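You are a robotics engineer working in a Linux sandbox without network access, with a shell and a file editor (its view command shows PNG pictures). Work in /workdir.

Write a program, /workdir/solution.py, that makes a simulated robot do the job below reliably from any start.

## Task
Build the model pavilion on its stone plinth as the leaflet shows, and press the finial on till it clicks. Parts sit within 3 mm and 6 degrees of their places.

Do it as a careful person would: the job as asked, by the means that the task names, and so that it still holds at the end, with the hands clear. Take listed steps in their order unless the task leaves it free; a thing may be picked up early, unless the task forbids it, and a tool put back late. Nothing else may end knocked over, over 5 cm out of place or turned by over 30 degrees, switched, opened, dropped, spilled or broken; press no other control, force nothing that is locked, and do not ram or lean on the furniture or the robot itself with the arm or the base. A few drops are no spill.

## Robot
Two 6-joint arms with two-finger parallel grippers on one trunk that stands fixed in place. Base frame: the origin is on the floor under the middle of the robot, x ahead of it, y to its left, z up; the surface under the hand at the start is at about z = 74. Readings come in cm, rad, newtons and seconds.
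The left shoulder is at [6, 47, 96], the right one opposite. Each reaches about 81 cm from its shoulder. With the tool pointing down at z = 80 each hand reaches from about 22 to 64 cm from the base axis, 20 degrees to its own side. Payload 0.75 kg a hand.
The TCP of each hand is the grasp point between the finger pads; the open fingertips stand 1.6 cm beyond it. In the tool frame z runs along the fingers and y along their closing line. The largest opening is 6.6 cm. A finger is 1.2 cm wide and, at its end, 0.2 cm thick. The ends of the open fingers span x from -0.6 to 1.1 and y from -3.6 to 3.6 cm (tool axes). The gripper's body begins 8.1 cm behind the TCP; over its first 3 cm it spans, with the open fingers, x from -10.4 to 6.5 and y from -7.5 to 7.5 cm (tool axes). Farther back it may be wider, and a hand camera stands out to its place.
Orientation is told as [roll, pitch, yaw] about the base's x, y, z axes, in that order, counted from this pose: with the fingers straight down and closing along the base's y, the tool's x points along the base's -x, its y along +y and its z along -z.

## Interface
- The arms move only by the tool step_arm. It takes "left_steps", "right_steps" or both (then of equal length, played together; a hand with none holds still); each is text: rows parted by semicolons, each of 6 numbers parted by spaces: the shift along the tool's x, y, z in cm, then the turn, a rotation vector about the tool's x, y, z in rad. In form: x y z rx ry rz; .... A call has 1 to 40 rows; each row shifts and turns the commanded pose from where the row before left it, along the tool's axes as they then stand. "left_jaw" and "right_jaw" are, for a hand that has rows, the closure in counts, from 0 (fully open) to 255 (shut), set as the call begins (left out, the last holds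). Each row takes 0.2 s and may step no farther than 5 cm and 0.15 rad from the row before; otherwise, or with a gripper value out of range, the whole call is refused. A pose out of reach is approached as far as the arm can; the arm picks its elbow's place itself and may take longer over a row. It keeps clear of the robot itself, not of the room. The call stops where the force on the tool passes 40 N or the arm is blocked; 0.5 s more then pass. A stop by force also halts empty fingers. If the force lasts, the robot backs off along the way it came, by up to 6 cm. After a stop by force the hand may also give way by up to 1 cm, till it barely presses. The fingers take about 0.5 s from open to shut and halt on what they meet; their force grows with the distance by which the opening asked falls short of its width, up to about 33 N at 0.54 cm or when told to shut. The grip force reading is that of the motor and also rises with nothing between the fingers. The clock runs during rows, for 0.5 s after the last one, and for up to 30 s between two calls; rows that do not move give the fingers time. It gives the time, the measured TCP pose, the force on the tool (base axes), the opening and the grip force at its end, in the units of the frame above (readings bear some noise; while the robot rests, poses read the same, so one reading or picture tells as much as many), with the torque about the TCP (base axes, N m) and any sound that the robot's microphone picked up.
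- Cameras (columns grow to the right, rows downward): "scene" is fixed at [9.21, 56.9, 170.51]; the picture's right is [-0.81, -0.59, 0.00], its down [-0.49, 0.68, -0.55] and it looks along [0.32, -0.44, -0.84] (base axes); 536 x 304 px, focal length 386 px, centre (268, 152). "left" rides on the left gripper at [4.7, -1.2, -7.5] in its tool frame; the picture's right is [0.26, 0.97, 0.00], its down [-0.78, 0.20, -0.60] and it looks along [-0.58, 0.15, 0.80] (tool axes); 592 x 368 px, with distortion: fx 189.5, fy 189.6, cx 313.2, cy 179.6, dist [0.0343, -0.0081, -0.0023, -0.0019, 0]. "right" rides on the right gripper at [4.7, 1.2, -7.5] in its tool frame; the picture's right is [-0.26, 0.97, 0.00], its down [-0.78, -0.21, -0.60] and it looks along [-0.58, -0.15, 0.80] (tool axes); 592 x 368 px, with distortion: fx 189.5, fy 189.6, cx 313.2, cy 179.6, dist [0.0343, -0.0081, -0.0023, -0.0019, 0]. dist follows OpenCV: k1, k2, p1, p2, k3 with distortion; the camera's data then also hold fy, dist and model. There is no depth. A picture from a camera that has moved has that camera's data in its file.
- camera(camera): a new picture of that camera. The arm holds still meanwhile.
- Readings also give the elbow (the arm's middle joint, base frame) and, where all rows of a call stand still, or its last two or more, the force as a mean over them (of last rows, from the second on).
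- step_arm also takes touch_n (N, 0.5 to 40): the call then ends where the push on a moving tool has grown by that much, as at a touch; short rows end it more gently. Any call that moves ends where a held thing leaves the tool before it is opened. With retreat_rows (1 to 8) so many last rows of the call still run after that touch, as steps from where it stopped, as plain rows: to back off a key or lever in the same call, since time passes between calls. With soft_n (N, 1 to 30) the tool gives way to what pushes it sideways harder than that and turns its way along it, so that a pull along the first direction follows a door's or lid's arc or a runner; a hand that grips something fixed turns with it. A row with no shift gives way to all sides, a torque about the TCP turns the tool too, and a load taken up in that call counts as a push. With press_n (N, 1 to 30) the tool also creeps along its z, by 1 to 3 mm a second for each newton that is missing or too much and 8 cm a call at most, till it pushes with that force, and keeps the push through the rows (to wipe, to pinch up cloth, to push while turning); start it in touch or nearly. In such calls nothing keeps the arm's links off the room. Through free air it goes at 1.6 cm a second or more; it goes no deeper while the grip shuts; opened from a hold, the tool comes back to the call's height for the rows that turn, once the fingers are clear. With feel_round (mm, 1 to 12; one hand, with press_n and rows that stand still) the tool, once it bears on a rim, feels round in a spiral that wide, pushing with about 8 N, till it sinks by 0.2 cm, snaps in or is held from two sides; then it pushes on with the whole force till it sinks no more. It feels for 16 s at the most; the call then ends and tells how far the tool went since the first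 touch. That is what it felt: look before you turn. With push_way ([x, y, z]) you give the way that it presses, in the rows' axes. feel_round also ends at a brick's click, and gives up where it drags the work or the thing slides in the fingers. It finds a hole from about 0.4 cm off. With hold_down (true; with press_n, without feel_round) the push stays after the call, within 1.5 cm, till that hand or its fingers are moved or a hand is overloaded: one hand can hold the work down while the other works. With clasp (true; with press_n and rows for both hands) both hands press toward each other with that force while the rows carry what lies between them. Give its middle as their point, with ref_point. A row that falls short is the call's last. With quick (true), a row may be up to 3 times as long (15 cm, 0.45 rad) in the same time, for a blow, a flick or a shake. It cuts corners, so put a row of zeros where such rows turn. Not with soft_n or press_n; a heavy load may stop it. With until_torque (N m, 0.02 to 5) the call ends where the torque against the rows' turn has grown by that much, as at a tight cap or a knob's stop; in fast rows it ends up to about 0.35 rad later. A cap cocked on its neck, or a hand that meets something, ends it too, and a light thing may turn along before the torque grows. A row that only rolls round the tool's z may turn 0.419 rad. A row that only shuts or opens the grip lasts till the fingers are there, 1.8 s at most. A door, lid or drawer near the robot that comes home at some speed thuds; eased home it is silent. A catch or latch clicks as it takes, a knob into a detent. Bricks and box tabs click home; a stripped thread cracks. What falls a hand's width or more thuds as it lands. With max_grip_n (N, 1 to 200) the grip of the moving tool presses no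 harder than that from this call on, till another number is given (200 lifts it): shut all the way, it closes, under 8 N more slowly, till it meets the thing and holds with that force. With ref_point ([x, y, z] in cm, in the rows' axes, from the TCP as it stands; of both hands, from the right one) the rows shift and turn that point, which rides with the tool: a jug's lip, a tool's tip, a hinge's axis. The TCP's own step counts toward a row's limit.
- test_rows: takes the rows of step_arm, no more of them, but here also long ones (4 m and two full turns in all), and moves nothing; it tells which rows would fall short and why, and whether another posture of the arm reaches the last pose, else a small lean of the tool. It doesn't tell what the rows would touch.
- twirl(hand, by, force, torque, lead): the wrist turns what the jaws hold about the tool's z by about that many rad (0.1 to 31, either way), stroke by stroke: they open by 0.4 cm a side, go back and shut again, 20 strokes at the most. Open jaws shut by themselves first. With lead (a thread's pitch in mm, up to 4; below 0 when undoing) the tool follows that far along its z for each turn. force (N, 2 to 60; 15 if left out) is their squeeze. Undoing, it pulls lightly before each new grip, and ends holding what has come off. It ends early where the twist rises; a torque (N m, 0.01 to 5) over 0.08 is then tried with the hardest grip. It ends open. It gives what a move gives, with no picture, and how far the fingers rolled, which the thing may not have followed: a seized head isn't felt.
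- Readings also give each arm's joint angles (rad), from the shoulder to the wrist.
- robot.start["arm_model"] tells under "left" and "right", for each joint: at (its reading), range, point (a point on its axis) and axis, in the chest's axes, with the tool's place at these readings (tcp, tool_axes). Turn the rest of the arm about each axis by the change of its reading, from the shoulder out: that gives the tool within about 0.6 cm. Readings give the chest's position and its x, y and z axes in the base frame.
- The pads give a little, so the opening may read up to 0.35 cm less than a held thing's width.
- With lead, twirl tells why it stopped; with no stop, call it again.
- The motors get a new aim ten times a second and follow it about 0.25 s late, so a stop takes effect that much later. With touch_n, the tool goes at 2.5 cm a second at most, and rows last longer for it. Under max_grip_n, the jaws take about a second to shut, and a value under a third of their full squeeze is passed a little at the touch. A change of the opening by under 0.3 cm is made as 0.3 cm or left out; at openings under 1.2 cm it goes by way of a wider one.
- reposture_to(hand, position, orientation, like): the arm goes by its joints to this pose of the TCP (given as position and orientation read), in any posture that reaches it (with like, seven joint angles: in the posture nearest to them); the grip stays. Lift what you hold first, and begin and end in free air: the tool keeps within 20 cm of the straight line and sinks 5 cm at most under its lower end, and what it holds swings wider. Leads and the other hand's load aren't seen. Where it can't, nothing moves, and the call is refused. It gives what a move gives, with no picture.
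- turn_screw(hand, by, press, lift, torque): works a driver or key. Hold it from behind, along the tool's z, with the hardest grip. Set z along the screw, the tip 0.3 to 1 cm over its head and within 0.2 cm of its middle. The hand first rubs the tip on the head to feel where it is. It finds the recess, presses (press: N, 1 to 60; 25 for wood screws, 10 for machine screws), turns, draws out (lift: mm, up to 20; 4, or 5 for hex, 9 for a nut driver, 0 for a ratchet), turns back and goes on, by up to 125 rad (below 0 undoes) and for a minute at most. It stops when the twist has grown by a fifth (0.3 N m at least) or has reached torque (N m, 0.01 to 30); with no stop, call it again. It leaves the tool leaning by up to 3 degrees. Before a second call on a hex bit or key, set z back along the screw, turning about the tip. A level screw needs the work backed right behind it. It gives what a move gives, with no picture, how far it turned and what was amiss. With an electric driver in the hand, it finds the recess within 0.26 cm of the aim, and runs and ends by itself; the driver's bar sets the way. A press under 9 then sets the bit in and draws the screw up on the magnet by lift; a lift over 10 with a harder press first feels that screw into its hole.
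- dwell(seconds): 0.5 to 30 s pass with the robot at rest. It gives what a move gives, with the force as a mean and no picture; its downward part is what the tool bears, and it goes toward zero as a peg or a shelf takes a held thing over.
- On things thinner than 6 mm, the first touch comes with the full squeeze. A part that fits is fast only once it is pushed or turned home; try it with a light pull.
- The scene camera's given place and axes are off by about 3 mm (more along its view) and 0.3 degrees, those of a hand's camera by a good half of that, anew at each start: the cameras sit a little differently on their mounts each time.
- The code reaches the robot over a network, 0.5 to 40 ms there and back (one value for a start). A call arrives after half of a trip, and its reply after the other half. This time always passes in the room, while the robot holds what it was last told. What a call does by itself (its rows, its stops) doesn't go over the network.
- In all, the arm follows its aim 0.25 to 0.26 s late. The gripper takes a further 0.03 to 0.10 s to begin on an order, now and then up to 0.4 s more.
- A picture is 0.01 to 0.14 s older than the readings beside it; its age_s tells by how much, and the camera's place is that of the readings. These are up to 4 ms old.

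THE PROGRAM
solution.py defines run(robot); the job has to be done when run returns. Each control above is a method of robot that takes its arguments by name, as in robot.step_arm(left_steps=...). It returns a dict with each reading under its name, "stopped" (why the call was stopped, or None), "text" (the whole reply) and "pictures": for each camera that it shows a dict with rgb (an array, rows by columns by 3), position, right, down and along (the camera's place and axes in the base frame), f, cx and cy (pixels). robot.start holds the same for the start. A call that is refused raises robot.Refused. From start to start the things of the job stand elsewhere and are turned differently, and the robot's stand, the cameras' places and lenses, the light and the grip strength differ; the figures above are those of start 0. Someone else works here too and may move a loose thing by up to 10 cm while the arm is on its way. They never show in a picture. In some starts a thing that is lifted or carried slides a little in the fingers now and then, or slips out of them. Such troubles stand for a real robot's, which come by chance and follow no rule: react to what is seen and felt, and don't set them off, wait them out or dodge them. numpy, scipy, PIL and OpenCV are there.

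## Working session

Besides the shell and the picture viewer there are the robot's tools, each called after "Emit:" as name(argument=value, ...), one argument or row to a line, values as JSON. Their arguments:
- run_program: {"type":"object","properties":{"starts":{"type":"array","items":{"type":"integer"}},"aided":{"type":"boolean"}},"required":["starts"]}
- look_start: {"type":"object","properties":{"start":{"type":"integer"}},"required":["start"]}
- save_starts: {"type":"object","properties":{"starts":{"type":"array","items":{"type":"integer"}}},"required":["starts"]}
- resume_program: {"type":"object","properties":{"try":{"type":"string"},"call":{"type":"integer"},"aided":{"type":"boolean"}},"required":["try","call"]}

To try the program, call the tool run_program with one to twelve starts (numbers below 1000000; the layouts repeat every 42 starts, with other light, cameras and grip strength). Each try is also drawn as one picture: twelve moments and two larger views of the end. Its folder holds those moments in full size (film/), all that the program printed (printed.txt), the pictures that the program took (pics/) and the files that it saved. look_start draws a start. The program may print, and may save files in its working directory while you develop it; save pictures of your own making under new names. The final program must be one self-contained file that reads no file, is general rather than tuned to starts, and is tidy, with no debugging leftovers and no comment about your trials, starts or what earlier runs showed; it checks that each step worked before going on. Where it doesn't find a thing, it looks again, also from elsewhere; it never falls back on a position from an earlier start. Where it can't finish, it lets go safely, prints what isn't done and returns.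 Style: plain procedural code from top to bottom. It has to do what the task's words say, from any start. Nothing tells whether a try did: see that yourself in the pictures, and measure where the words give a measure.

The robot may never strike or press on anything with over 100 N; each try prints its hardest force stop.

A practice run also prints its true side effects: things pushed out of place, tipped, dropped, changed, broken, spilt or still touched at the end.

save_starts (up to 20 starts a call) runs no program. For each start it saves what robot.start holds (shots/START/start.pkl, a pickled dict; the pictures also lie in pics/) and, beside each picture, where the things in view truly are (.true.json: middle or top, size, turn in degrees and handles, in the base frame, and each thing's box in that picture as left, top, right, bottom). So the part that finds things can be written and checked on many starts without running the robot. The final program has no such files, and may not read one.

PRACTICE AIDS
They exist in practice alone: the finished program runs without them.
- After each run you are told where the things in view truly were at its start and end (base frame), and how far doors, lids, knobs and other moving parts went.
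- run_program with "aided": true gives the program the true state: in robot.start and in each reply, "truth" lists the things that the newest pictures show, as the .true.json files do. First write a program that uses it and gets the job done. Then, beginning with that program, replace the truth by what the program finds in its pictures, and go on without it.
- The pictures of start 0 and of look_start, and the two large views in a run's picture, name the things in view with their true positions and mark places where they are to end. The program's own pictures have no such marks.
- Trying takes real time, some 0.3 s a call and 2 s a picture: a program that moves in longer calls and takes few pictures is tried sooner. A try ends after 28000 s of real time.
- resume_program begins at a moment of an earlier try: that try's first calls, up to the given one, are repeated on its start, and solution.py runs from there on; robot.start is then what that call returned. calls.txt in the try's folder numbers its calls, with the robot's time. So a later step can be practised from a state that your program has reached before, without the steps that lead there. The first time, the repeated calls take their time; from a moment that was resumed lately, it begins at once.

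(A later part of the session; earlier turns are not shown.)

```bash
cd /workdir; cat src/80_steps.py
```

```text
# ---------------------------------------------------------------- seating a part

def slots(kind, support, places, depth, reach, *leeways, inset=0.0):
    """The places on the plinth that one of the leaflet's steps fills.

    A part goes depth into its support, and its fit reaches out by reach. A leeway tells by how much it may
    miss along x, along y and in turn as it passes the rim. A part with two leeways goes in one end after
    the other, each aimed inset toward the middle.
    """
    return [{'kind': kind, 'support': support, 'place': place, 'depth': depth, 'reach': reach,
             'leeways': np.array(leeways), 'inset': inset} for place in places]


STEPS = [
    slots('table', 'plinth', shift([1.6 * Z]), 0.8, 0, (0.055, 0.055, 9)),
    slots('railing', 'plinth', spin(Z, QUARTER * np.array([0, 1, 3])) @ shift([0, BAY, 1.6]), 0.8, 4.2,
          (0.2, 0.04, 0.03), (0.1, 0.15, 0.06), inset=0.25),
    slots('column', 'plinth', shift(at_height(CORNERS, 1.0)), 1.4, 0, (0.045, 0.045, 9)),
    slots('beam', 'column', shift([[0, y, 11.2] for y in (-BAY, BAY)]), 1.3, BAY, (0.1, 0.1, 0.018)),
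    slots('beam', 'beam', shift([[x, 0, 12.6] for x in (-BAY, BAY)]) @ spin(Z, QUARTER) @ OVERTURNED, 0.7, BAY,
          (0.045, 0.12, 0.015), (0.045, 0.15, 0.04)),
    slots('large roof', 'beam', shift([11.9 * Z]), 0.7, 4.6, (0.07, 0.07, 0.015)),
    slots('lantern', 'large roof', shift([16.3 * Z]), 0.8, 2.1, (0.045, 0.045, 0.02)),
    slots('small roof', 'lantern', shift([19.4 * Z]), 0.7, 1.7, (0.05, 0.05, 0.025)),
    slots('finial', 'small roof', shift([23.9 * Z]), 0.9, 0, (0.06, 0.06, 9)),
]
DIP = 0.6
SUNK = 0.63
HOME = 0.3


def supports_of(world, slot, place):
    return [thing for thing in on_site(world, 'plinth')
            if thing['kind'] == slot['support'] and length(thing['place'][:2, 3] - place[:2, 3]) < 9]


def goal_of(world, slot, point=np.zeros(3)):
    """The pose that a point of a part has in its slot, going by where the tops of its supports have been seen."""
    base, place = world['plinth']['pose'], slot['place'] @ shift(point)
    meant, seen = [], []
    for thing in supports_of(world, slot, place):
        points = thing['shape']['points']
        top = points[points[:, 2] > points[:, 2].max() - 0.01]
        meant += list(carry(base @ thing['place'], top))
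        seen += list(carry(thing['pose'], top))
    meant_middle, seen_middle = np.mean(meant, 0), np.mean(seen, 0)
    turn = np.angle(np.vdot((meant - meant_middle) @ [1, 1j, 0], (seen - seen_middle) @ [1, 1j, 0]))
    return shift(seen_middle) @ spin(Z, turn) @ shift(-meant_middle) @ base @ place


def turned_to(world, slot, part):
    """A slot, in that of its symmetries which is nearest to how a part stands."""
    places = slot['place'] @ symmetries(part['kind'])
    return dict(slot, place=places[((world['plinth']['pose'] @ places)[:, :3, 0] @ part['pose'][:3, 0]).argmax()])


def height_over(world, slot, part):
    """How far the highest side of a part's fit stands over its slot; infinite where it is not over it."""
    goal = goal_of(world, turned_to(world, slot, part))
    miss = difference(part['pose'], goal)
    tilt = abs(goal[:3, 1] @ miss[3:]) if part['kind'] in ('railing', 'beam') else length(miss[3:5])
    note('  height', miss[2] + tilt * slot['reach'], miss * [10, 10, 10, 1000, 1000, 1000]) if length(miss) < 3 else 0
    over = length(miss[:2]) < 0.6 and miss[2] > -0.7 and length(miss[3:]) < 0.2
    return miss[2] + tilt * slot['reach'] if over else np.inf


def entries(world, arm, slot):
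    """The points of a held part that have yet to pass the rim, in turn, each with its goal and leeway."""
    part, depth, reach = arm['held'], slot['depth'], slot['reach']
    if len(slot['leeways']) == 1:
        sunk = height_over(world, slot, part) < SUNK * depth
        return [] if sunk else [(np.zeros(3), goal_of(world, slot), slot['leeways'][0])]
    upright = np.sign(slot['place'][2, 2])
    ends = {side: np.array([side * reach, 0, 2 * depth * (upright < 0)]) for side in (1, -1)}
    goals = {side: goal_of(world, slot, end - side * slot['inset'] * X) for side, end in ends.items()}
    misses = {side: (part['pose'] @ shift(end) - goals[side])[:3, 3] for side, end in ends.items()}
    sunk = [side for side, miss in misses.items() if -1 < miss[2] < SUNK * depth and length(miss[:2]) < 0.6]
    pad, camera = carry(inverse(arm['grip']), np.array([PAD, CAMERA_MOUNT[arm['hand']][:3, 3]]))[:, 0]
    lowest = min(ends, key=lambda side: misses[side][2])
    first = lowest if misses[lowest][2] < depth - 0.15 else np.sign(-pad if abs(pad) > 1.7 else camera + 1.5)
    skew = np.cross(goals[1][:3, 0], unit((goals[1] - goals[-1])[:3, 3]))[2]
    slant = spin(Z, upright * skew) @ spin(Y, upright * first * DIP / (2 * reach))
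    return [(ends[side], goals[side] @ slant, leeway)
            for side, leeway in zip((first, -first), slot['leeways']) if side not in sunk]


def hovering(world, arm, slot, gap):
    """The tool's pose in which the point of its part that goes in next is a gap over the rim."""
    point, goal, _ = entries(world, arm, slot)[0]
    return shift((slot['depth'] + gap) * Z) @ goal @ shift(-point) @ inverse(arm['grip'])


def approach(world, arm, slot):
    """Brings a held part high over its slot, and down to the rim on the side with most room; tells whether it is there."""
    things = without(surroundings(world, arm), *supports_of(world, slot, slot['place']))
    asides = shift(at_height(np.vstack([circle(radius, 8) for radius in (0, 0.8, 1.6)]), 0))
    joints = joints_for(arm, asides[:, None] @ [hovering(world, arm, slot, gap) for gap in (0.8, 2.5, 4, 5.5)])
    levels = np.isfinite(strain(joints, GRACE)).cumprod(1).sum(1)
    best = (arm_room(arm, joints[:, 0], things, 1.5) + 10 * (levels > 1)).argmax()
    return (travel(world, arm, joints[best, max(levels[best] - 1, 1)]) and grip_unchanged(world, arm)
            and all(glide(world, arm, asides[best] @ hovering(world, arm, slot, gap), 0.3 * gap) for gap in (3, 1)))


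def watch(world, worker, tool, group, slot):
    """Brings the other hand's camera to where it best shows a part at its slot, out of the worker's way to a tool pose."""
    watcher, part = other_arm(world, worker), group[0][0]
    groups = [group] + site_groups(world, 'plinth')
    things = surroundings(world, watcher) + arm_things(worker, joints_for(worker, tool))
    things += hand_things(tool @ BACKED_OFF, WIDE_OPEN) + hand_things(shift(3 * Z) @ tool, worker['width'])
    own = view_from(world, worker, worker['joints'])
    postures = np.vstack([vantages(world, watcher, part['pose'][:3, 3], near, 1.4 * near, things)[:12]
                          for near in (11, 15, 21, 29)])[:32]
    rows = []
    for point in np.outer([1, -1], slot['reach'] * X):
        goal = goal_of(world, slot, point)
        supports = [freedom(thing, groups, goal[:3, 3]) for thing in supports_of(world, slot, slot['place'] @ shift(point))]
        rows += list(weighing(goal, slot['leeways'][0], 0.5, 1).T @ (freedom(part, groups, goal[:3, 3]) - np.mean(supports, 0)))
    rows = np.pad(rows, ((0, 0), (0, 12)))

    def doubt(joints):
        _, information = fit([dict(own), view_from(world, watcher, joints)], groups, world['things'], (0,), 4 * VIEW_SLACK)
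        return np.trace(rows @ np.linalg.solve(information + np.eye(len(information)), rows.T))

    return any(travel(world, watcher, joints, WIDE_OPEN) for joints in sorted(postures, key=doubt)[:4])


def sight(world, group, least=0.3):
    """Measures a part and the pavilion with both hands' cameras; tells whether both show, the part by least or more."""
    shares = measure(world, list(world['arms'].values()), [group] + site_groups(world, 'plinth'), 4 * VIEW_SLACK)
    if shares[1:].max() < 0.35 and len(on_site(world, 'plinth')) == 1:
        lose(world, world['plinth'])
    return shares[0] > least and shares[1:].max() >= 0.35


def weighing(goal, leeway, height, tilt):
    """The matrix that weighs the six figures of a miss at goal: the less leeway, the more."""
    weights = [0.05 / leeway[0], 0.05 / leeway[1], height, tilt, tilt, 0.05 / leeway[2]]
    return np.kron(np.eye(2), spin(Z, yaw_of(goal))[:3, :3]) * weights


def lower(world, arm, frame, goal, leeway, rim_height, floor):
    """Lowers a frame riding on the tool in small steps to floor over its goal, and past the rim only while in line.

    It ends early where the part is held up.
    """
    friction = friction_of(arm)
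    miss = difference(goal, tool_pose(arm) @ frame)
    waited = stalled = 0
    for count in range(30):
        over, off = -miss[2] - rim_height, miss @ weighing(goal, leeway, 0, 0)
        if -miss[2] < floor or stalled >= (3 if over < 0.15 else 5):
            break
        if over > 0.15 and not stalled:
            friction = friction_of(arm)
        allowed = 0.05 + 0.003 * waited
        descend = over < -0.15 or length(off) < allowed + 0.1 * max(over - 0.15, 0) + 0.04 * (over < 0.05)
        step = miss * [0.8, 0.8, 0, 0.5, 0.5, 0.8]
        if over < -0.15:
            step = 0.5 * step - np.r_[np.clip(-miss[2] - floor + 0.05, 0.15, 0.3) * Z, 0, 0, 0]
            creep(world, arm, frame, step, np.eye(6)[:, :3])
        elif over > 0.15 and (count == 0 or abs(off[5]) > allowed or (not descend and waited % 5 == 4)):
            descend = False
            poise(world, arm, frame, step, weighing(goal, leeway, 0.1, 1))
        else:
            step[2] = -0.17 if descend else np.clip(0.25 - over, -0.17, 0.2)
            creep(world, arm, frame, step, weighing(goal, leeway, 1 if descend else 0.3 if over > 0.1 else 0.7, 0))
        note('  lower', miss @ weighing(goal, [0.005, 0.005, 5e-5], 10, 1000), descend, stalled)
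        before, miss = miss, difference(goal, tool_pose(arm) @ frame)
        waited += not descend
        stalled = 0 if miss[2] - before[2] > 0.04 else stalled + (1 if descend else 0.5 * (step[2] < -0.1))
    ease_off(world, arm, friction)


def line_up(world, arm, slot):
    """Brings a held part over its slot: only a little up from a rim that it has just missed, else clear of it."""
    point, goal, _ = entries(world, arm, slot)[0]
    miss = difference(arm['held']['pose'] @ shift(point), goal)
    if miss[2] < slot['depth'] + 0.45:
        if miss[2] > 0 and length(miss[:2]) < 0.5 and length(miss[3:]) < 0.12:
            return glide(world, arm, hovering(world, arm, slot, 0.3), 0.18)
        glide(world, arm, shift((slot['depth'] + 0.8 - miss[2]) * Z) @ tool_pose(arm))
    return glide(world, arm, hovering(world, arm, slot, 0.7), 0.3)


def lay_in(world, arm, slot, point, goal, leeway):
    """Brings down the second end of a held part; a railing is slid against the far end of its slot for that."""
    frame = arm['grip'] @ shift(point)
    if slot['kind'] == 'railing':
        way = -np.sign(point[0]) * goal[:3, 0]
        slide = max(way @ (goal - tool_pose(arm) @ frame)[:3, 3], 0.15) * way
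        shove(world, arm, frame, slide - np.outer([0.05, 0.05, 0.05, 0.3, 0.6, 0.6], Z),
              2.5 * way - np.outer([0, 0, 0, 1, 4, 4], Z))
    else:
        lower(world, arm, frame, goal, leeway, slot['depth'], 0.06)


def insert(world, arm, slot):
    """Works a held part into its slot, end by end and with a look after each move; tells whether it may be let go.

    What stays on the rim is raised and tried again, aimed off by a growing scatter.
    """
    part, misses, lowered, laid = arm['held'], 0, False, 0
    for _ in range(18):
        if 'clicked' in part or not sight(world, in_hand(arm), 0.42):
            break
        ways = entries(world, arm, slot)
        begun = len(ways) < len(slot['leeways'])
        if not ways or (begun and laid == 2):
            return True
        point, goal, leeway = ways[0]
        miss = difference(goal, part['pose'] @ shift(point))
        note('  insert', len(ways), lowered, point[0], miss @ weighing(goal, [0.005, 0.005, 5e-5], 10, 1000))
        laid = laid + 1 if begun else 0
        if begun:
            lay_in(world, arm, slot, point, goal, leeway)
        elif lowered or length(miss * [1, 1, 0, 8, 8, 5]) > 0.4:
            misses, lowered = misses + lowered, False
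            line_up(world, arm, slot)
        else:
            aside = shift(world['random'].normal(0, min(0.012 * misses, 0.05), 3) * [1, 1, 0])
            floor = slot['depth'] - 0.36 if ways[1:] else 0.06
            lower(world, arm, arm['grip'] @ shift(point), aside @ goal, leeway, slot['depth'], floor)
            lowered = True
    return 'clicked' in part


def check(world, part, slot):
    """Looks where a part that is free of the hands has come to rest; where it does not show, it counts as lost."""
    part['pose'] = nudged(part['pose'], 0.5 * difference(goal_of(world, slot), part['pose']))
    if not (sight(world, ([part], LET_GO)) or 'clicked' in part):
        lose(world, part)


def astride(world, slot):
    """Where an upper beam is set down first: beside the lower ones' notches, on the side that is easier to push."""
    def push_cost(side):
        return poke_costs(world, shift(slot['depth'] * Z) @ goal_of(world, slot) @ flank(0, side)).min()

    return dict(slot, place=shift(slot['depth'] * Z) @ slot['place'] @ shift(0.55 * min(1, -1, key=push_cost) * Y))


def seat(world, arm, slot):
    """Puts a held part into its slot; once it is in, lets go and looks how it sits."""
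    part, aim = arm['held'], astride(world, slot) if slot['kind'] == slot['support'] else slot
    if not (approach(world, arm, aim) and watch(world, arm, goal_of(world, aim) @ inverse(arm['grip']), in_hand(arm), aim)):
        return
    if not insert(world, arm, aim):
        for rise in slot['depth'] + 0.8, 3.5 * (slot['support'] == 'plinth'):
            glide(world, arm, shift(rise * Z) @ tool_pose(arm))
        return
    if part['kind'] == 'finial':
        bear_on(world, arm, arm['grip'], -Z, 1.2)
    let_go(world, arm, arm['width'] + 1.7)
    part['nudges'] = 0
    check(world, part, aim)


# ---------------------------------------------------------------- pushing with the fingertips

READY = shift(-0.6 * X)
PUSH_HEIGHT = 0.8


def poke_costs(world, touch):
    """For each arm and poke: the cost of making ready to push at this pose, along its x."""
    return np.array([tool_costs(world['arms'][hand], touch @ READY @ pokes(), 0, [ROOM] + world['things']) for hand in HANDS])


def flank(along, side):
    """The pose, in a beam's frame, at which it is pushed from one side."""
    return shift([along, 0.8 * side, PUSH_HEIGHT]) @ spin(Z, -QUARTER * side)


def touch_for(world, slot, part):
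    """The pose, in its own frame, at which a beam or railing on its slot's rim has to be pushed; None if that cannot help."""
    if part['kind'] not in ('railing', 'beam') or part['pose'][2, 2] * slot['place'][2, 2] < 0.95:
        return None
    ends = np.outer([1, -1], slot['reach'] * X) + PUSH_HEIGHT * Z
    misses = np.array([(inverse(goal_of(world, slot, end)) @ part['pose'] @ shift(end))[:3, 3] for end in ends])
    heights = np.abs(misses[:, 2]) / slot['depth']
    high, raised = heights.argmax(), heights > 0.5 * heights.max()
    if np.abs(misses).max() > 2 or (heights.min() > 0.7 and slot['kind'] != slot['support']):
        return None
    if part['kind'] == 'railing' or heights[high] > 1.5:
        side = np.sign(ends[high, 0] if part['kind'] == 'railing' else misses[high, 0])
        return shift([side * part['shape']['points'][:, 0].max(), 0, PUSH_HEIGHT]) @ spin(Z, QUARTER * (1 + side))
    return flank(0.5 * ends[raised, 0].mean(), np.sign(misses[raised, 1].mean()))


def nudge(world, part, slot):
    """Pushes a part that lies on its slot's rim so that it drops in; tells whether there was a way to try."""
    slot = turned_to(world, slot, part)
    touch = touch_for(world, slot, part)
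    part['nudges'] = part.get('nudges', 0) + 1
    if touch is None or part['nudges'] > 6:
        return False
    costs = poke_costs(world, part['pose'] @ touch)
    which, best = np.unravel_index((costs + world['random'].uniform(0, 0.1, costs.shape)).argmin(), costs.shape)
    arm, ready, group = world['arms'][HANDS[which]], touch @ READY @ pokes()[best], ([part], LET_GO)
    if np.isinf(costs.min()) or not travel(world, arm, joints_for(arm, part['pose'] @ ready @ BACKED_OFF), 0):
        return False
    if not (watch(world, arm, part['pose'] @ ready, group, slot) and sight(world, group)):
        lose(world, part)
    elif height_over(world, slot, part) > HOME:
        tool, way = part['pose'] @ ready, (part['pose'] @ touch)[:3, 0]
        if come_up(world, arm, tool):
            distance = way @ (goal_of(world, slot) @ touch @ pokes()[best] - tool_pose(arm))[:3, 3] + 0.35
            note('  nudge', touch[:3, 3], touch[:3, 0], distance)
            shove(world, arm, FINGERTIP, np.outer(np.linspace(0.3, distance, 8), way), np.zeros(3))
        back_off(world, arm, tool)
        check(world, part, slot)
    return True


def pull_plinth(world, arm, way, distance):
    """Pinches the plinth by the wall beside a railing's slot and pulls; gives the shift that this has made."""
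    plinth, opening = world['plinth'], 3.2
    walls = np.array([slot['place'] @ shift([x, 1.75, 0.8]) for slot in STEPS[1] for x in (-2.6, 0, 2.6)])
    frames = np.array([shift(PAD) @ spin(Y, tilt) @ spin(Z, turn)
                       for tilt in np.radians(np.arange(130, 231, 5)) for turn in (0, np.pi)])
    costs = tool_costs(arm, plinth['pose'] @ walls[:, None] @ inverse(frames), opening, [ROOM] + without(world['things'], plinth))
    costs += 0.15 * np.abs(np.cross(walls[:, :3, 3] @ plinth['pose'][:3, :3].T, way)[:, 2:])
    where, how = np.unravel_index(costs.argmin(), costs.shape)
    grasp, groups = walls[where] @ inverse(frames[how]), [([plinth], ON_TABLE)]
    note('  wall', costs.min(), where, 130 + 5 * (how // 2) - 180)
    if not (np.isfinite(costs.min()) and travel(world, arm, joints_for(arm, plinth['pose'] @ grasp @ BACKED_OFF), WIDE_OPEN)
            and still_there(world, arm, groups)):
        return np.zeros(3)
    before = plinth['pose']
    if come_up(world, arm, shift(1.3 * Z) @ before @ grasp, opening):
        lower(world, arm, frames[how], before @ walls[where], (0.5, 0.08, 0.1), 0.8, 0.2)
        play(world, arm, [], 5, 0)
        if abs(arm['width'] + PAD_GIVE - 2.35) < 0.3:
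            held = inverse(tool_pose(arm)) @ before
            bear_on(world, arm, frames[how], way, distance)
            plinth['pose'] = shift((tool_pose(arm) @ held - before)[:3, 3] * [1, 1, 0]) @ before
        play(world, arm, [], 3, 2.8)
    back_off(world, arm, tool_pose(arm))
    still_there(world, arm, groups)
    return (plinth['pose'] - before)[:3, 3]
```

```bash
cd /workdir; cat src/85_job.py src/90_run.py
```

```text
# ---------------------------------------------------------------- the job

ROUNDS = 32


def move_on(world, arm, slot, plan):
    """Takes a held part one stage nearer its slot: into it, to the other hand, or to a stop on the table.

    Each of these costs the more the more often it has been tried with this grip.
    """
    part, grasp = arm['held'], inverse(arm['grip'])
    kind, things = part['kind'], [ROOM] + without(world['things'], part)
    stops = (plan['stops'][:, None] @ symmetries(kind)).reshape(-1, 4, 4)
    options = (place_costs(arm, kind, goal_of(world, slot), grasp[None], things, GRACE)[:, 0],
               meeting_costs(kind, grasp) + plan['onward'][OTHER[arm['hand']]],
               hold_costs(arm, kind, stops, grasp, things, GRACE) + np.repeat(plan['stop costs'], PINCHES[kind][1]))
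    placing, passing, stopping = (costs + tried * world['random'].uniform(0.5, 0.9, costs.shape)
                                  for costs, tried in zip(options, arm['tried']))
    least = [costs.min(initial=np.inf) for costs in (placing, passing, stopping)]
    choice = np.argmin(least)
    arm['tried'][choice] += 1
    note('  move_on', np.array(least))
    if np.isinf(least[choice]) or arm['tried'].sum() > 5:
        set_aside(world, arm)
    elif choice == 0:
        seat(world, arm, dict(slot, place=slot['place'] @ symmetries(kind)[placing.argmin()]))
    elif choice == 1:
        hand_over(world, arm, passing)
    else:
        put_down(world, arm, stops[stopping.argmin()])


def loose_parts(world, kind):
    """The parts of a kind that are still to be placed; any that lie on the pavilion have to go first."""
    parts = [thing for thing in world['things'] if thing['kind'] == kind and thing.get('site') != 'plinth']
    return [part for part in parts if np.abs((inverse(world['plinth']['pose']) @ part['pose'])[:2, 3]).max() < 8.2] or parts


def fill(world, slot):
    """Gets a part into a slot, going on from whatever has become of it; tells whether one sits there."""
    kind, plan, baffled = slot['kind'], None, 0
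    for count in range(ROUNDS):
        for thing in world['lost']:
            if thing['kind'] in (kind, 'plinth') and not any(seek(world, thing) for _ in range(3)):
                return False
        holders, parts = [arm for arm in world['arms'].values() if arm['held']], loose_parts(world, kind)
        for part in parts:
            if not holders and ('clicked' in part if kind == 'finial' else height_over(world, slot, part) <= HOME):
                part.update(site='plinth', place=slot['place'], pose=world['plinth']['pose'] @ slot['place'])
                return True
        with contextlib.suppress(Slipped):
            if holders:
                move_on(world, holders[0], slot, plan)
            elif not nudge(world, parts[0], slot):
                plan = plan_for(world, parts, goal_of(world, slot), 0.2 * count)
                if np.isfinite(plan['cost']):
                    pick_up(world, plan)
                elif baffled < 2:
                    baffled += 1
                    lose(world, plan['part'])
                else:
                    break
    return False


def open_slots(world, steps):
    """The slots of these steps that are still to be filled, in the leaflet's order and the far ones of each first."""
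    base = world['plinth']['pose']
    shoulder = min(SHOULDER.values(), key=lambda point: length(point - base[:3, 3]))
    return [slot for step in steps
            for slot in sorted(step, key=lambda slot: -length((base @ slot['place'])[:3, 3] - shoulder))
            if not any(np.allclose(thing['place'], slot['place']) for thing in on_site(world, 'plinth'))]


def effort(world, pose):
    """What the whole job would cost, were the plinth in this pose."""
    plinth, total = dict(world['plinth'], pose=pose), 0
    world = dict(world, plinth=plinth, things=[plinth] + without(world['things'], world['plinth']))
    for slot in open_slots(world, STEPS):
        goal, parts = pose @ slot['place'], loose_parts(world, slot['kind'])
        if parts:
            plan = plan_for(world, parts, goal, 0)
            total += min(plan['cost'], 20)
            world['things'] = without(world['things'], plan['part'])
        world['things'].append(dict(make_thing(slot['kind'], goal), site='plinth', place=slot['place']))
    return total


def draw_nearer(world):
    """Draws the plinth a little toward the robot, if that brings its slots within much easier reach."""
    plinth, wanted = world['plinth'], -3.5 * X
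    if effort(world, plinth['pose']) < effort(world, shift(wanted) @ plinth['pose']) + 6:
        return
    for hand in HANDS * 2:
        way = unit((SHOULDER[hand] - plinth['pose'][:3, 3]) * [1, 1, 0])
        if wanted @ way > 0.8 and (among(plinth, world['things']) or seek(world, plinth)):
            wanted = wanted - pull_plinth(world, world['arms'][hand], way, wanted @ way)


def misplaced(world):
    """Looks the pavilion over from all sides; gives the parts that should show in their places and do not."""
    base, *parts = (thing for thing in on_site(world, 'plinth') if thing['kind'] != 'beam')
    views = close_views(world, (middle_of(base) + middle_of(parts[-1])) / 2, 20, 28)
    fit(views, site_groups(world, 'plinth'), world['things'], NEAR_SPANS[2:], 4 * VIEW_SLACK)
    tallies = [tally(views, [part], world['things']) for part in parts]
    note('  inspect', *['%s %.2f/%d' % (part['kind'], good / max(count, 1), count) for part, (good, count) in zip(parts, tallies)])
    return [part for part, (good, count) in zip(parts, tallies) if (good + 10) / (count + 10) < 0.33]


def reopen(world, part):
    """Frees a seated part's slot again, if a closer search shows where the part is."""
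    lose(world, part)
    if seek(world, part):
        del part['site']
    else:
        world['lost'], world['things'] = without(world['lost'], part), world['things'] + [part]


def make_world(robot):
    arms = {hand: {'hand': hand, 'errors': np.zeros(18), 'drift': np.eye(4), 'sag': np.zeros(6), 'held': None,
                   'lag': USUAL_LAG, 'doubt': (0.3 * USUAL_LAG[:, None, None]) ** 2 * np.eye(2),
                   'grip': None, 'fixed': False, 'lens': lens(robot.start['pictures'][hand])} for hand in HANDS}
    world = {'robot': robot, 'arms': arms, 'things': [], 'lost': [], 'random': np.random.default_rng(0)}
    take_readings(world, robot.start)
    for arm in arms.values():
        arm['command'] = forward(arm['joints'])
    return world


def build(world):
    """Fills the slots in order as far as it can, and looks the base over before it is roofed in."""
    draw_nearer(world)
    if all(fill(world, slot) for slot in open_slots(world, STEPS[:3])):
        for part in misplaced(world):
            reopen(world, part)
        all(fill(world, slot) for slot in open_slots(world, STEPS))


def withdraw(world):
    """Empties the hands and takes them clear of the work."""
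    for arm in world['arms'].values():
        if arm['held']:
            with contextlib.suppress(Slipped):
                set_aside(world, arm)
    for arm in world['arms'].values():
        with contextlib.suppress(Slipped):
            park(world, arm)


def run(robot):
    world = make_world(robot)
    if any(survey(world, offset) for offset in (0, 0.15, -0.12)):
        build(world)
        left = [each['kind'] for each in open_slots(world, STEPS) or misplaced(world)]
        print('Not done. Not seen in place: ' + ', '.join(left) if left else 'The pavilion is built.')
    else:
        print('Not done: the plinth was not found, so nothing has been built.')
    withdraw(world)
```

```bash
cd /workdir; cat src/75_handling.py src/70_grasps.py
```

```text
# ---------------------------------------------------------------- measuring from close by

IN_HAND = np.diag([0.4, 0.15, 0.4, 0.035, 0.1, 0.035])
BY_KNOB = np.diag([0.4, 0.15, 0.4, 0.13, 0.13, 0.13])
LYING = np.diag([0.5, 0.5, 0.04, 0.015, 0.015, 0.075])
SEATED = np.diag([0.05, 0.05, 0.02, 0.006, 0.006, 0.01])
LET_GO = np.diag([0.27, 0.27, 0.2, 0.045, 0.045, 0.06])
SWAYING = np.diag([0.15, 0.15, 0.02, 0, 0, 0.015])
NEAR_SPANS = (14, 10, 7, 4, 3, 2, 2)


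def on_site(world, site):
    """The plinth or the rack, and then the parts that sit on it."""
    return sorted((thing for thing in world['things'] if thing.get('site') == site), key=lambda thing: thing['place'][2, 3])


def site_groups(world, site):
    """Takes all parts of a site to be right in their places, and tells in what groups they may be off."""
    base, *parts = on_site(world, site)
    for part in parts:
        part['pose'] = base['pose'] @ part['place']
    aloft = [part for part in parts if part['place'][2, 3] > 10]
    return [([base] + parts, 0.25 * ON_TABLE)] + [(aloft, SWAYING)] * bool(aloft) + [([part], SEATED) for part in parts]


def in_hand(arm):
    """A held part as a group: it may slide and turn between the pads."""
    tool, part = tool_pose(arm), arm['held']
    slack = np.kron(np.eye(2), tool[:3, :3]) @ (BY_KNOB if part['kind'] == 'finial' else IN_HAND)
    return [part], slack_at(slack, part['pose'][:3, 3] - carry(tool, PAD[None])[0])


def measure(world, arms, groups, view_slack):
    """Fits things to new views, and the arms' poses with them.

    The first group is sought both far from and near to where it is expected, and what still agrees badly
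    from random starts. Tells how well that group agrees with all views, and the others with each view.
    """
    for arm in arms:
        arm['drift'] = np.eye(4)
        if arm['held']:
            arm['held']['pose'] = tool_pose(arm) @ arm['grip']
    views, scene = [look(world, arm) for arm in arms], world['things']
    part, *others = members_of(groups)
    movers, sought = views + [part] + others, np.r_[0, -len(views):0]
    first = [mover['pose'] for mover in movers]
    start, trials = np.zeros((len(groups) + len(views), 6)), []
    for count in range(14):
        steps, _ = fit(views, groups, scene, NEAR_SPANS[3 * (count % 2):], view_slack, start.ravel())
        good, total = np.transpose([tally([view], others, scene) for view in views])
        shares = np.r_[agreement(views, part, scene), (good + 5) / (total + 5)]
        merit = shares.sum() - 0.08 * length(steps[sought]).sum() - 0.05 * (count > 1)
        note('   trial', count, shares, length(steps[sought]), merit) if count > 1 else 0
        trials.append((merit, shares, steps, [mover['pose'] for mover in movers]))
        _, shares, steps, poses = max(trials, key=lambda trial: trial[0])
        done = count == 13 or (count > 0 and shares.min() > 0.7 - 0.035 * count)
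        for mover, pose in zip(movers, poses if done else first):
            mover['pose'] = pose
        if done:
            break
        start, doubted = steps.copy(), sought[shares < 0.65] if count else [0]
        start[doubted] = world['random'].normal(0, 0.5 * np.sqrt(count), (len(doubted), 6))
    for arm, view, pose in zip(arms, views, first):
        arm['drift'] = view['pose'] @ inverse(pose)
        if arm['held']:
            arm['grip'] = inverse(tool_pose(arm)) @ arm['held']['pose']
    return shares


def still_there(world, arm, groups):
    """Measures the first thing of these groups; where it does not show it is lost, unless a search has just confirmed it."""
    thing = members_of(groups)[0]
    expected, confirmed = thing['pose'], thing.pop('confirmed', False)
    if measure(world, [arm], groups, 2 * VIEW_SLACK)[0] >= 0.35:
        return True
    thing['pose'], arm['drift'] = expected, np.eye(4)
    if not confirmed:
        lose(world, thing)
    return confirmed


def grip_unchanged(world, arm):
    """Measures how a part lies in the hand; tells whether that is much as it was thought to."""
    before = arm['grip']
    if measure(world, [arm], [in_hand(arm)], 0 * VIEW_SLACK)[0] < 0.5:
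        arm['grip'], arm['held']['pose'] = before, tool_pose(arm) @ before
    note('  grip', difference(arm['grip'], before) * [10, 10, 10, 1000, 1000, 1000])
    return length(difference(inverse(arm['grip']), inverse(before)) * [1, 1, 1, 4, 4, 4]) < 1


# ---------------------------------------------------------------- handling

def come_up(world, arm, tool, opening=None):
    """Brings a tool that is backed off from a pose up to it, ever more exactly; tells whether it got there."""
    return (glide(world, arm, tool @ shift(-4 * Z), 0.6, opening) and glide(world, arm, tool @ shift(-2 * Z), 0.3)
            and glide(world, arm, tool, 0.17))


def close_on(world, arm, part, grasp, opening):
    """Comes up to a part and grips it; backs off if the fingers are blocked or do not find it as wide as it should be."""
    width = width_in(part['kind'], grasp)
    if come_up(world, arm, part['pose'] @ grasp, opening):
        play(world, arm, [], 5, 0)
        if abs(arm['width'] + PAD_GIVE - width) < (0.11 if part['kind'] == 'beam' else 0.38):
            arm.update(held=part, grip=inverse(tool_pose(arm)) @ part['pose'], tried=np.zeros(3))
            arm['grip'][1, 3] = inverse(grasp)[1, 3]
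            return True
    let_go(world, arm, opening)
    return False


def back_off(world, arm, tool):
    glide(world, arm, shift(0.2 * Z) @ tool @ shift(-2 * Z), 1)
    glide(world, arm, shift(0.3 * Z) @ tool @ BACKED_OFF, 1)


def let_go(world, arm, opening):
    """Opens the fingers this wide, or wider where there is room, and backs off."""
    tool, spare = tool_pose(arm), np.array([0, 0.7, 1.4])
    room = hand_room(tool, np.minimum(opening + spare, WIDE_OPEN), surroundings(world, arm), 0.6)
    arm['held'] = None
    play(world, arm, [], 3, opening + spare[(room + 0.05 * spare).argmax()])
    back_off(world, arm, tool)


def pick_up(world, plan):
    """Looks at a part from close by, grips it and lifts it."""
    arm, part, grasp = plan['arm'], plan['part'], plan['grasp']
    expected = part['pose']
    if not travel(world, arm, joints_for(arm, expected @ grasp @ BACKED_OFF), WIDE_OPEN):
        return False
    if not still_there(world, arm, [([part], SEATED)] + site_groups(world, 'rack') if 'site' in part else [([part], LYING)]):
        return False
    if length(difference(part['pose'] @ grasp, expected @ grasp) * [1, 1, 1, 8, 8, 8]) > 2:
        return False
    if 'squared' in plan:
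        part['pose'], grasp = part['pose'] @ grasp @ inverse(plan['squared']), plan['squared']
    if not close_on(world, arm, part, grasp, WIDE_OPEN if 'squared' in plan else opening_for(part['kind'], grasp)):
        if 'site' not in part:
            lose(world, part)
        return False
    part.pop('site', None)
    tool = tool_pose(arm)
    return glide(world, arm, shift(0.6 * Z) @ tool, 1) and glide(world, arm, shift(3 * Z) @ tool, 1)


def hand_over(world, giver, costs):
    """Passes a part to the other hand in the air; costs are those of the grasps that hand may take."""
    taker, part = other_arm(world, giver), giver['held']
    kind, things = part['kind'], [ROOM] + without(world['things'], part)
    order = costs.ravel().argsort()[:12]
    grasps = (symmetries(kind)[:, None] @ grasps_of(kind)).reshape(-1, 4, 4)[order]
    places = world['random'].uniform([world['front'] + 6, -15, 86], [48, 15, 102], (8000, 3))
    poses = shift(places) @ random_turns(len(places), world['random'])
    ease = hold_costs(giver, kind, poses, inverse(giver['grip']), things)
    ease += 0.03 * (poses[:, 2, 3] - 90) + 0.05 * np.maximum(world['front'] + 14 - poses[:, 0, 3], 0)
    poses, ease = poses[ease.argsort()[:400]], np.sort(ease)[:400]
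    totals = (ease[:, None] + hold_costs(taker, kind, poses[:, None], grasps, things) + costs.ravel()[order]
              + ramp(-arm_room(giver, joints_for(giver, poses @ inverse(giver['grip'])), things), -5, -2)[:, None])
    where, which = np.unravel_index(totals.argmin(), totals.shape)
    if np.isinf(totals.min()) or not travel(world, giver, joints_for(giver, poses[where] @ inverse(giver['grip']))):
        return False
    if not (grip_unchanged(world, giver)
            and travel(world, taker, joints_for(taker, part['pose'] @ grasps[which] @ BACKED_OFF), WIDE_OPEN)):
        return False
    if measure(world, [giver, taker], [in_hand(giver)], [0 * VIEW_SLACK, 3 * VIEW_SLACK])[0] < 0.35:
        return False
    if not close_on(world, taker, part, grasps[which], opening_for(kind, grasps[which])):
        return False
    let_go(world, giver, giver['width'] + 1.7)
    return True


def put_down(world, arm, pose):
    """Sets a held part on the table."""
    part = arm['held']
    if not (travel(world, arm, joints_for(arm, shift(3 * Z) @ pose @ inverse(arm['grip']))) and grip_unchanged(world, arm)):
        return False
    for height in 0.7, -0.1:
        glide(world, arm, shift(height * Z) @ pose @ inverse(arm['grip']), 0.3)
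    let_go(world, arm, arm['width'] + 1.7)
    part['pose'] = pose
    return True


def set_aside(world, arm):
    """Lays a held part on a free part of the table, however it can rest there, to be looked at afresh."""
    part = arm['held']
    kind, things = part['kind'], [ROOM] + without(world['things'], part)
    turns = spin(X, QUARTER * np.arange(4)) if kind == 'beam' else RESTING[kind]
    stops = (stops_for(world, kind, turns, things)[:, None] @ symmetries(kind)).reshape(-1, 4, 4)
    for rise in shift(np.outer([0, 0, 0.5, 1, 2, 3, 5, 8], Z)):
        costs = hold_costs(arm, kind, rise @ stops, inverse(arm['grip']), things, GRACE)
        costs += world['random'].uniform(0, 0.5, len(stops))
        if np.isfinite(costs.min()) and put_down(world, arm, rise @ stops[costs.argmin()]):
            lose(world, part)
            break


# ---------------------------------------------------------------- choosing grasps

PAD = np.array([0.33, 0, 0.9])
PAD_GIVE = 0.09
FINGERTIP = shift([0.36, 0, 1.6])
BACKED_OFF = shift(-6 * Z)
PINCHES = {  # the width between the fingers, how many turns about z leave the part as it was, and where to pinch
    'table': (3.8, 24, shift([3.45 * Z])),
    'railing': (0.6, 2, np.r_[shift([[x, 0, 3.6] for x in (-3.3, 0, 3.3)]),
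                              [shift([x, -0.55 * side, 2.1]) @ spin(X, side * QUARTER)
                               for x in (-2.5, 2.5) for side in (1, -1)]]),
    'column': (1.6, 24, shift(np.outer([2, 5.5, 7.5, 9.3], Z))),
    'beam': (1.6, 2, np.array([roll @ shift([x, 0, 1]) for roll in LOOK_ALIKES['beam'] for x in (-7, -3.7, 0, 3.7, 7)])),
    'large roof': (5.1, 4, shift([4.95 * Z])),
    'lantern': (4.2, 4, shift([3 * Z])),
    'small roof': (2.35, 4, spin(Z, np.radians(np.arange(0, 90, 15))) @ shift(4.15 * Z)),
    'finial': (1.33, 24, shift([2.55 * Z])),
}
HANDOVER_COST, STOP_COST, GRACE_COST = 1.5, 2.0, 8.0
GRACE = 0.1


def symmetries(kind):
    count = PINCHES[kind][1]
    return spin(Z, np.arange(count) * 2 * np.pi / count)


def width_in(kind, grasps):
    """How wide a part is between the fingers in these grasps."""
    return np.where(np.abs(grasps[..., 2, 1]) > 0.7, SHAPES[kind]['points'][:, 2].max(), PINCHES[kind][0])


def opening_for(kind, grasps):
    return np.minimum(width_in(kind, grasps) + 1.6, WIDE_OPEN)


@functools.cache
def grasps_of(kind):
    """Tool poses, in a part's frame, in which only the finger pads meet the part."""
    most = 150 if kind in ('table', 'lantern') else 105
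    tilts = spin(Y, np.pi - np.radians(np.arange(-most, most + 1, 15 if kind in ('beam', 'column') else 7.5)))
    grasps = (PINCHES[kind][2][:, None] @ tilts @ shift(-PAD)).reshape(-1, 4, 4)
    return grasps[hand_room(grasps, width_in(kind, grasps) + 0.3, [make_thing(kind, UPRIGHT)]) > 0.1]


@functools.cache
def pokes():
    """Tool poses in which the shut fingertips, coming along x, are the first to touch a face at the origin."""
    turns = random_turns(8000, np.random.default_rng(0))
    turns = turns[turns[:, 0, 2] > 0.45]
    return turns @ shift(-np.clip(turns[:, 0, :3] / 0.3, -1, 1) * [0.5, 0.2, 0]) @ inverse(FINGERTIP)


def tool_costs(arm, tools, openings, things, grace=0.0):
    """How awkward it is to bring a tool to these poses and back; infinite where an arm cannot.

    With grace, the margins that are kept in planning may be used up.
    """
    costs = strain(joints_for(arm, tools), grace)
    room = np.where(np.isfinite(costs), 1.0, -1.0)
    openings = np.broadcast_to(openings, room.shape)
    for stage in tools, tools @ BACKED_OFF, tools @ shift(-3 * Z), shift(3 * Z) @ tools:
        able = room > -3 * grace
        joints, empty = joints_for(arm, stage[able]), dict(arm, width=openings[able], held=None)
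        room[able] = np.minimum(room[able], np.where(strain(joints, grace) < np.inf, arm_room(empty, joints, things, 1), -1))
    costs = costs + 0.4 * (1 - room) + 2 * np.maximum(-room, 0) + 0.3 * np.maximum(tools[..., 2, 0], 0)
    return np.where(room > -3 * grace, costs, np.inf)


def hold_costs(arm, kind, poses, grasps, things, grace=0.0):
    """How awkward it is to take or leave a part in these poses with these grasps."""
    return tool_costs(arm, poses @ grasps, opening_for(kind, grasps), things, grace)


def pick_costs(world, arm, part, grasps):
    """The cost of taking a part from where it lies with each of these grasps; it is high where only grace allows it."""
    things = [ROOM] + without(world['things'], part)
    strict, lenient = (hold_costs(arm, part['kind'], part['pose'], grasps, things, grace) for grace in (0, GRACE))
    return np.minimum(strict, lenient + GRACE_COST)


def wobble(grasps):
    """How readily a part turns in these grasps when it is pushed from below."""
    pads = carry(grasps, PAD[None])[..., 0, :]
    return (length(pads[..., :2]) / 3.2) ** 2 + 0.05 * pads[..., 2]


def place_costs(arm, kind, goal, grasps, things, grace=0.0):
    """The cost of putting a part at its goal, for each of its symmetries and each grasp.

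    It is less where the part stays clear of the hand's camera, and its foot within that camera's picture.
    """
    cameras = grasps @ CAMERA_MOUNT[arm['hand']]
    camera_gap = gaps(cameras[:, :3, 3], [make_thing(kind, UPRIGHT)])
    foot_row = project(dict(arm['lens'], pose=np.eye(4)), inverse(cameras)[:, :3, 3])[0][:, 1]
    return (3 * hold_costs(arm, kind, goal @ symmetries(kind)[:, None], grasps, things, grace)
            + wobble(grasps) + 0.2 * (6 - camera_gap) + 1.3 * ramp(-foot_row, -30, 60))


def meeting_costs(kind, grasp):
    """For each symmetry and grasp of a part: how near a second hand comes to the one that holds it."""
    own, radii = hand_balls(opening_for(kind, grasp))
    theirs = carry(symmetries(kind)[:, None] @ grasps_of(kind), hand_balls(opening_for(kind, grasps_of(kind)))[0])
    room = np.array([(cdist(each.reshape(-1, 3), carry(grasp, own)) - radii).min(1) for each in theirs])
    room = (room.reshape(theirs.shape[:-1]) - radii).min(-1)
    cost = HANDOVER_COST * (1 if kind in ('railing', 'column', 'beam') else 3)
    return np.where(room > 0.6, cost + 0.5 * ramp(-room, -2.5, -0.6), np.inf)


@functools.cache
def handover_costs(kind):
    return np.array([meeting_costs(kind, grasp).min(0) for grasp in grasps_of(kind)])


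def stops_for(world, kind, turns, things):
    """Poses on free parts of the table in which a part, resting in these ways, can be put down."""
    spots = np.array([[x, y, TABLE_Z + 1] for x in range(22, 62, 2) for y in range(-50, 51, 2)], float)
    stops = []
    for rest in rests(kind, turns):
        reach = length(carry(rest, SHAPES[kind]['points'])[:, :2]).max()
        room = np.minimum(gaps(spots, without(things, ROOM), 25), gaps(spots + 8 * Z, [ROOM], 25) + reach / 2) - reach
        room = np.minimum(room, spots[:, 0] - world['front'] - reach / 2 - 3)
        cramped = 100 * (room < 1) + 3 * np.maximum(5 - room, 0)
        chosen = [spots[(length(spots[:, :2] - wish) + cramped).argmin()] for wish in ([33, 0], [46, 28], [46, -28])]
        count = PINCHES[kind][1] if abs(rest[2, 2]) > 0.9 else 1
        yaws = spin(Z, np.arange(0, 2 * np.pi / count - 0.01, np.pi / 6))
        stops += [shift(spot * [1, 1, 0]) @ yaw @ rest for spot in chosen for yaw in yaws]
    return np.array(stops)


def slanting_pick(world, parts, onward):
    """A grasp at an angle, in which the closing fingers turn a part that no hand reaches squarely."""
    best = {'cost': np.inf}
    for part, arm, slant in itertools.product(parts, world['arms'].values(), (-1, -0.75, -0.5, -0.25, 0.25, 0.5, 0.75, 1)):
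        kind = part['kind']
        grasps = (symmetries(kind)[:, None] @ grasps_of(kind)).reshape(-1, 4, 4)
        level = np.abs((part['pose'] @ grasps)[:, 2, 1]) < 0.15
        grasps, rest = grasps[level], np.tile(np.minimum(onward[arm['hand']], 12), PINCHES[kind][1])[level]
        pads = carry(part['pose'] @ grasps, PAD[None])[:, 0]
        poses = shift(pads) @ spin(Z, slant) @ shift(-pads) @ part['pose']
        jostling = gaps(carry(poses, part['shape']['probes']), without(world['things'], part), 1) < 0.5
        costs = (2 * tool_costs(arm, poses @ grasps, WIDE_OPEN, [ROOM] + world['things']) + 2 * slant ** 2
                 + 0.2 * wobble(grasps) + rest + 10 * jostling.mean(1))
        if costs.min(initial=np.inf) < best['cost']:
            k = costs.argmin()
            best = {'cost': costs[k], 'part': part, 'arm': arm, 'grasp': inverse(part['pose']) @ poses[k] @ grasps[k],
                    'squared': grasps[k]}
    return best


def plan_for(world, parts, goal, whim):
    """The cheapest way to get one of these parts to its goal; whim is a random cost that varies the choice.

    'onward' tells for each hand and grasp what the rest of the way costs, and 'stops' with 'stop costs'
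    the same for poses on the table. Handovers and stops are only weighed where they may pay.
    """
    parts = [part for part in parts if part['kind'] == 'beam' and part['pose'][2, 2] * goal[2, 2] > 0.5] or parts
    kind, arms = parts[0]['kind'], world['arms']
    grasps = grasps_of(kind)
    variants = symmetries(kind)[:, None] @ grasps
    things = [ROOM] + without(world['things'], *parts[:len(parts) == 1])
    onward = {hand: place_costs(arms[hand], kind, goal, grasps, things).min(0) for hand in HANDS}
    picks = [(part, hand, pick_costs(world, arms[hand], part, variants) + world['random'].uniform(0, whim, variants.shape[:2]))
             for part in parts for hand in HANDS]
    plan = {'onward': onward, 'stops': np.zeros((0, 4, 4)), 'stop costs': np.zeros(0)}
    for bound in HANDOVER_COST + min(costs.min() for costs in onward.values()) + 0.3, 2 * STOP_COST, GRACE_COST:
        part, hand, costs = min(((part, hand, costs + onward[hand]) for part, hand, costs in picks),
                                key=lambda pick: pick[2].min())
        plan.update(part=part, arm=arms[hand], grasp=variants.reshape(-1, 4, 4)[costs.argmin()], cost=costs.min())
        if plan['cost'] < bound:
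            return plan
        if bound == 2 * STOP_COST:
            turns = [shift(-goal[:3, 3]) @ goal]
            turns += [turn for turn in RESTING[kind][1:] if turn[2, 2] > part['pose'][2, 2] - 0.4]
            plan['stops'] = stops_for(world, kind, turns, things)
            holds = {hand: np.array([hold_costs(arms[hand], kind, stop, variants, things).min(0) for stop in plan['stops']])
                     for hand in HANDS}
        for hand in HANDS * 2:
            if len(plan['stops']):
                plan['stop costs'] = (STOP_COST * (3 if kind in ('railing', 'column') else 1)
                                      + np.min([holds[each] + onward[each] for each in HANDS], (0, 2)))
                onward[hand] = np.minimum(onward[hand], (holds[hand] + plan['stop costs'][:, None]).min(0))
            onward[hand] = np.minimum(onward[hand], (handover_costs(kind) + onward[OTHER[hand]]).min(1))
    slanting = slanting_pick(world, parts, onward)
    return plan | slanting if slanting['cost'] < plan['cost'] and np.isfinite(plan['stop costs']).any() else plan
```

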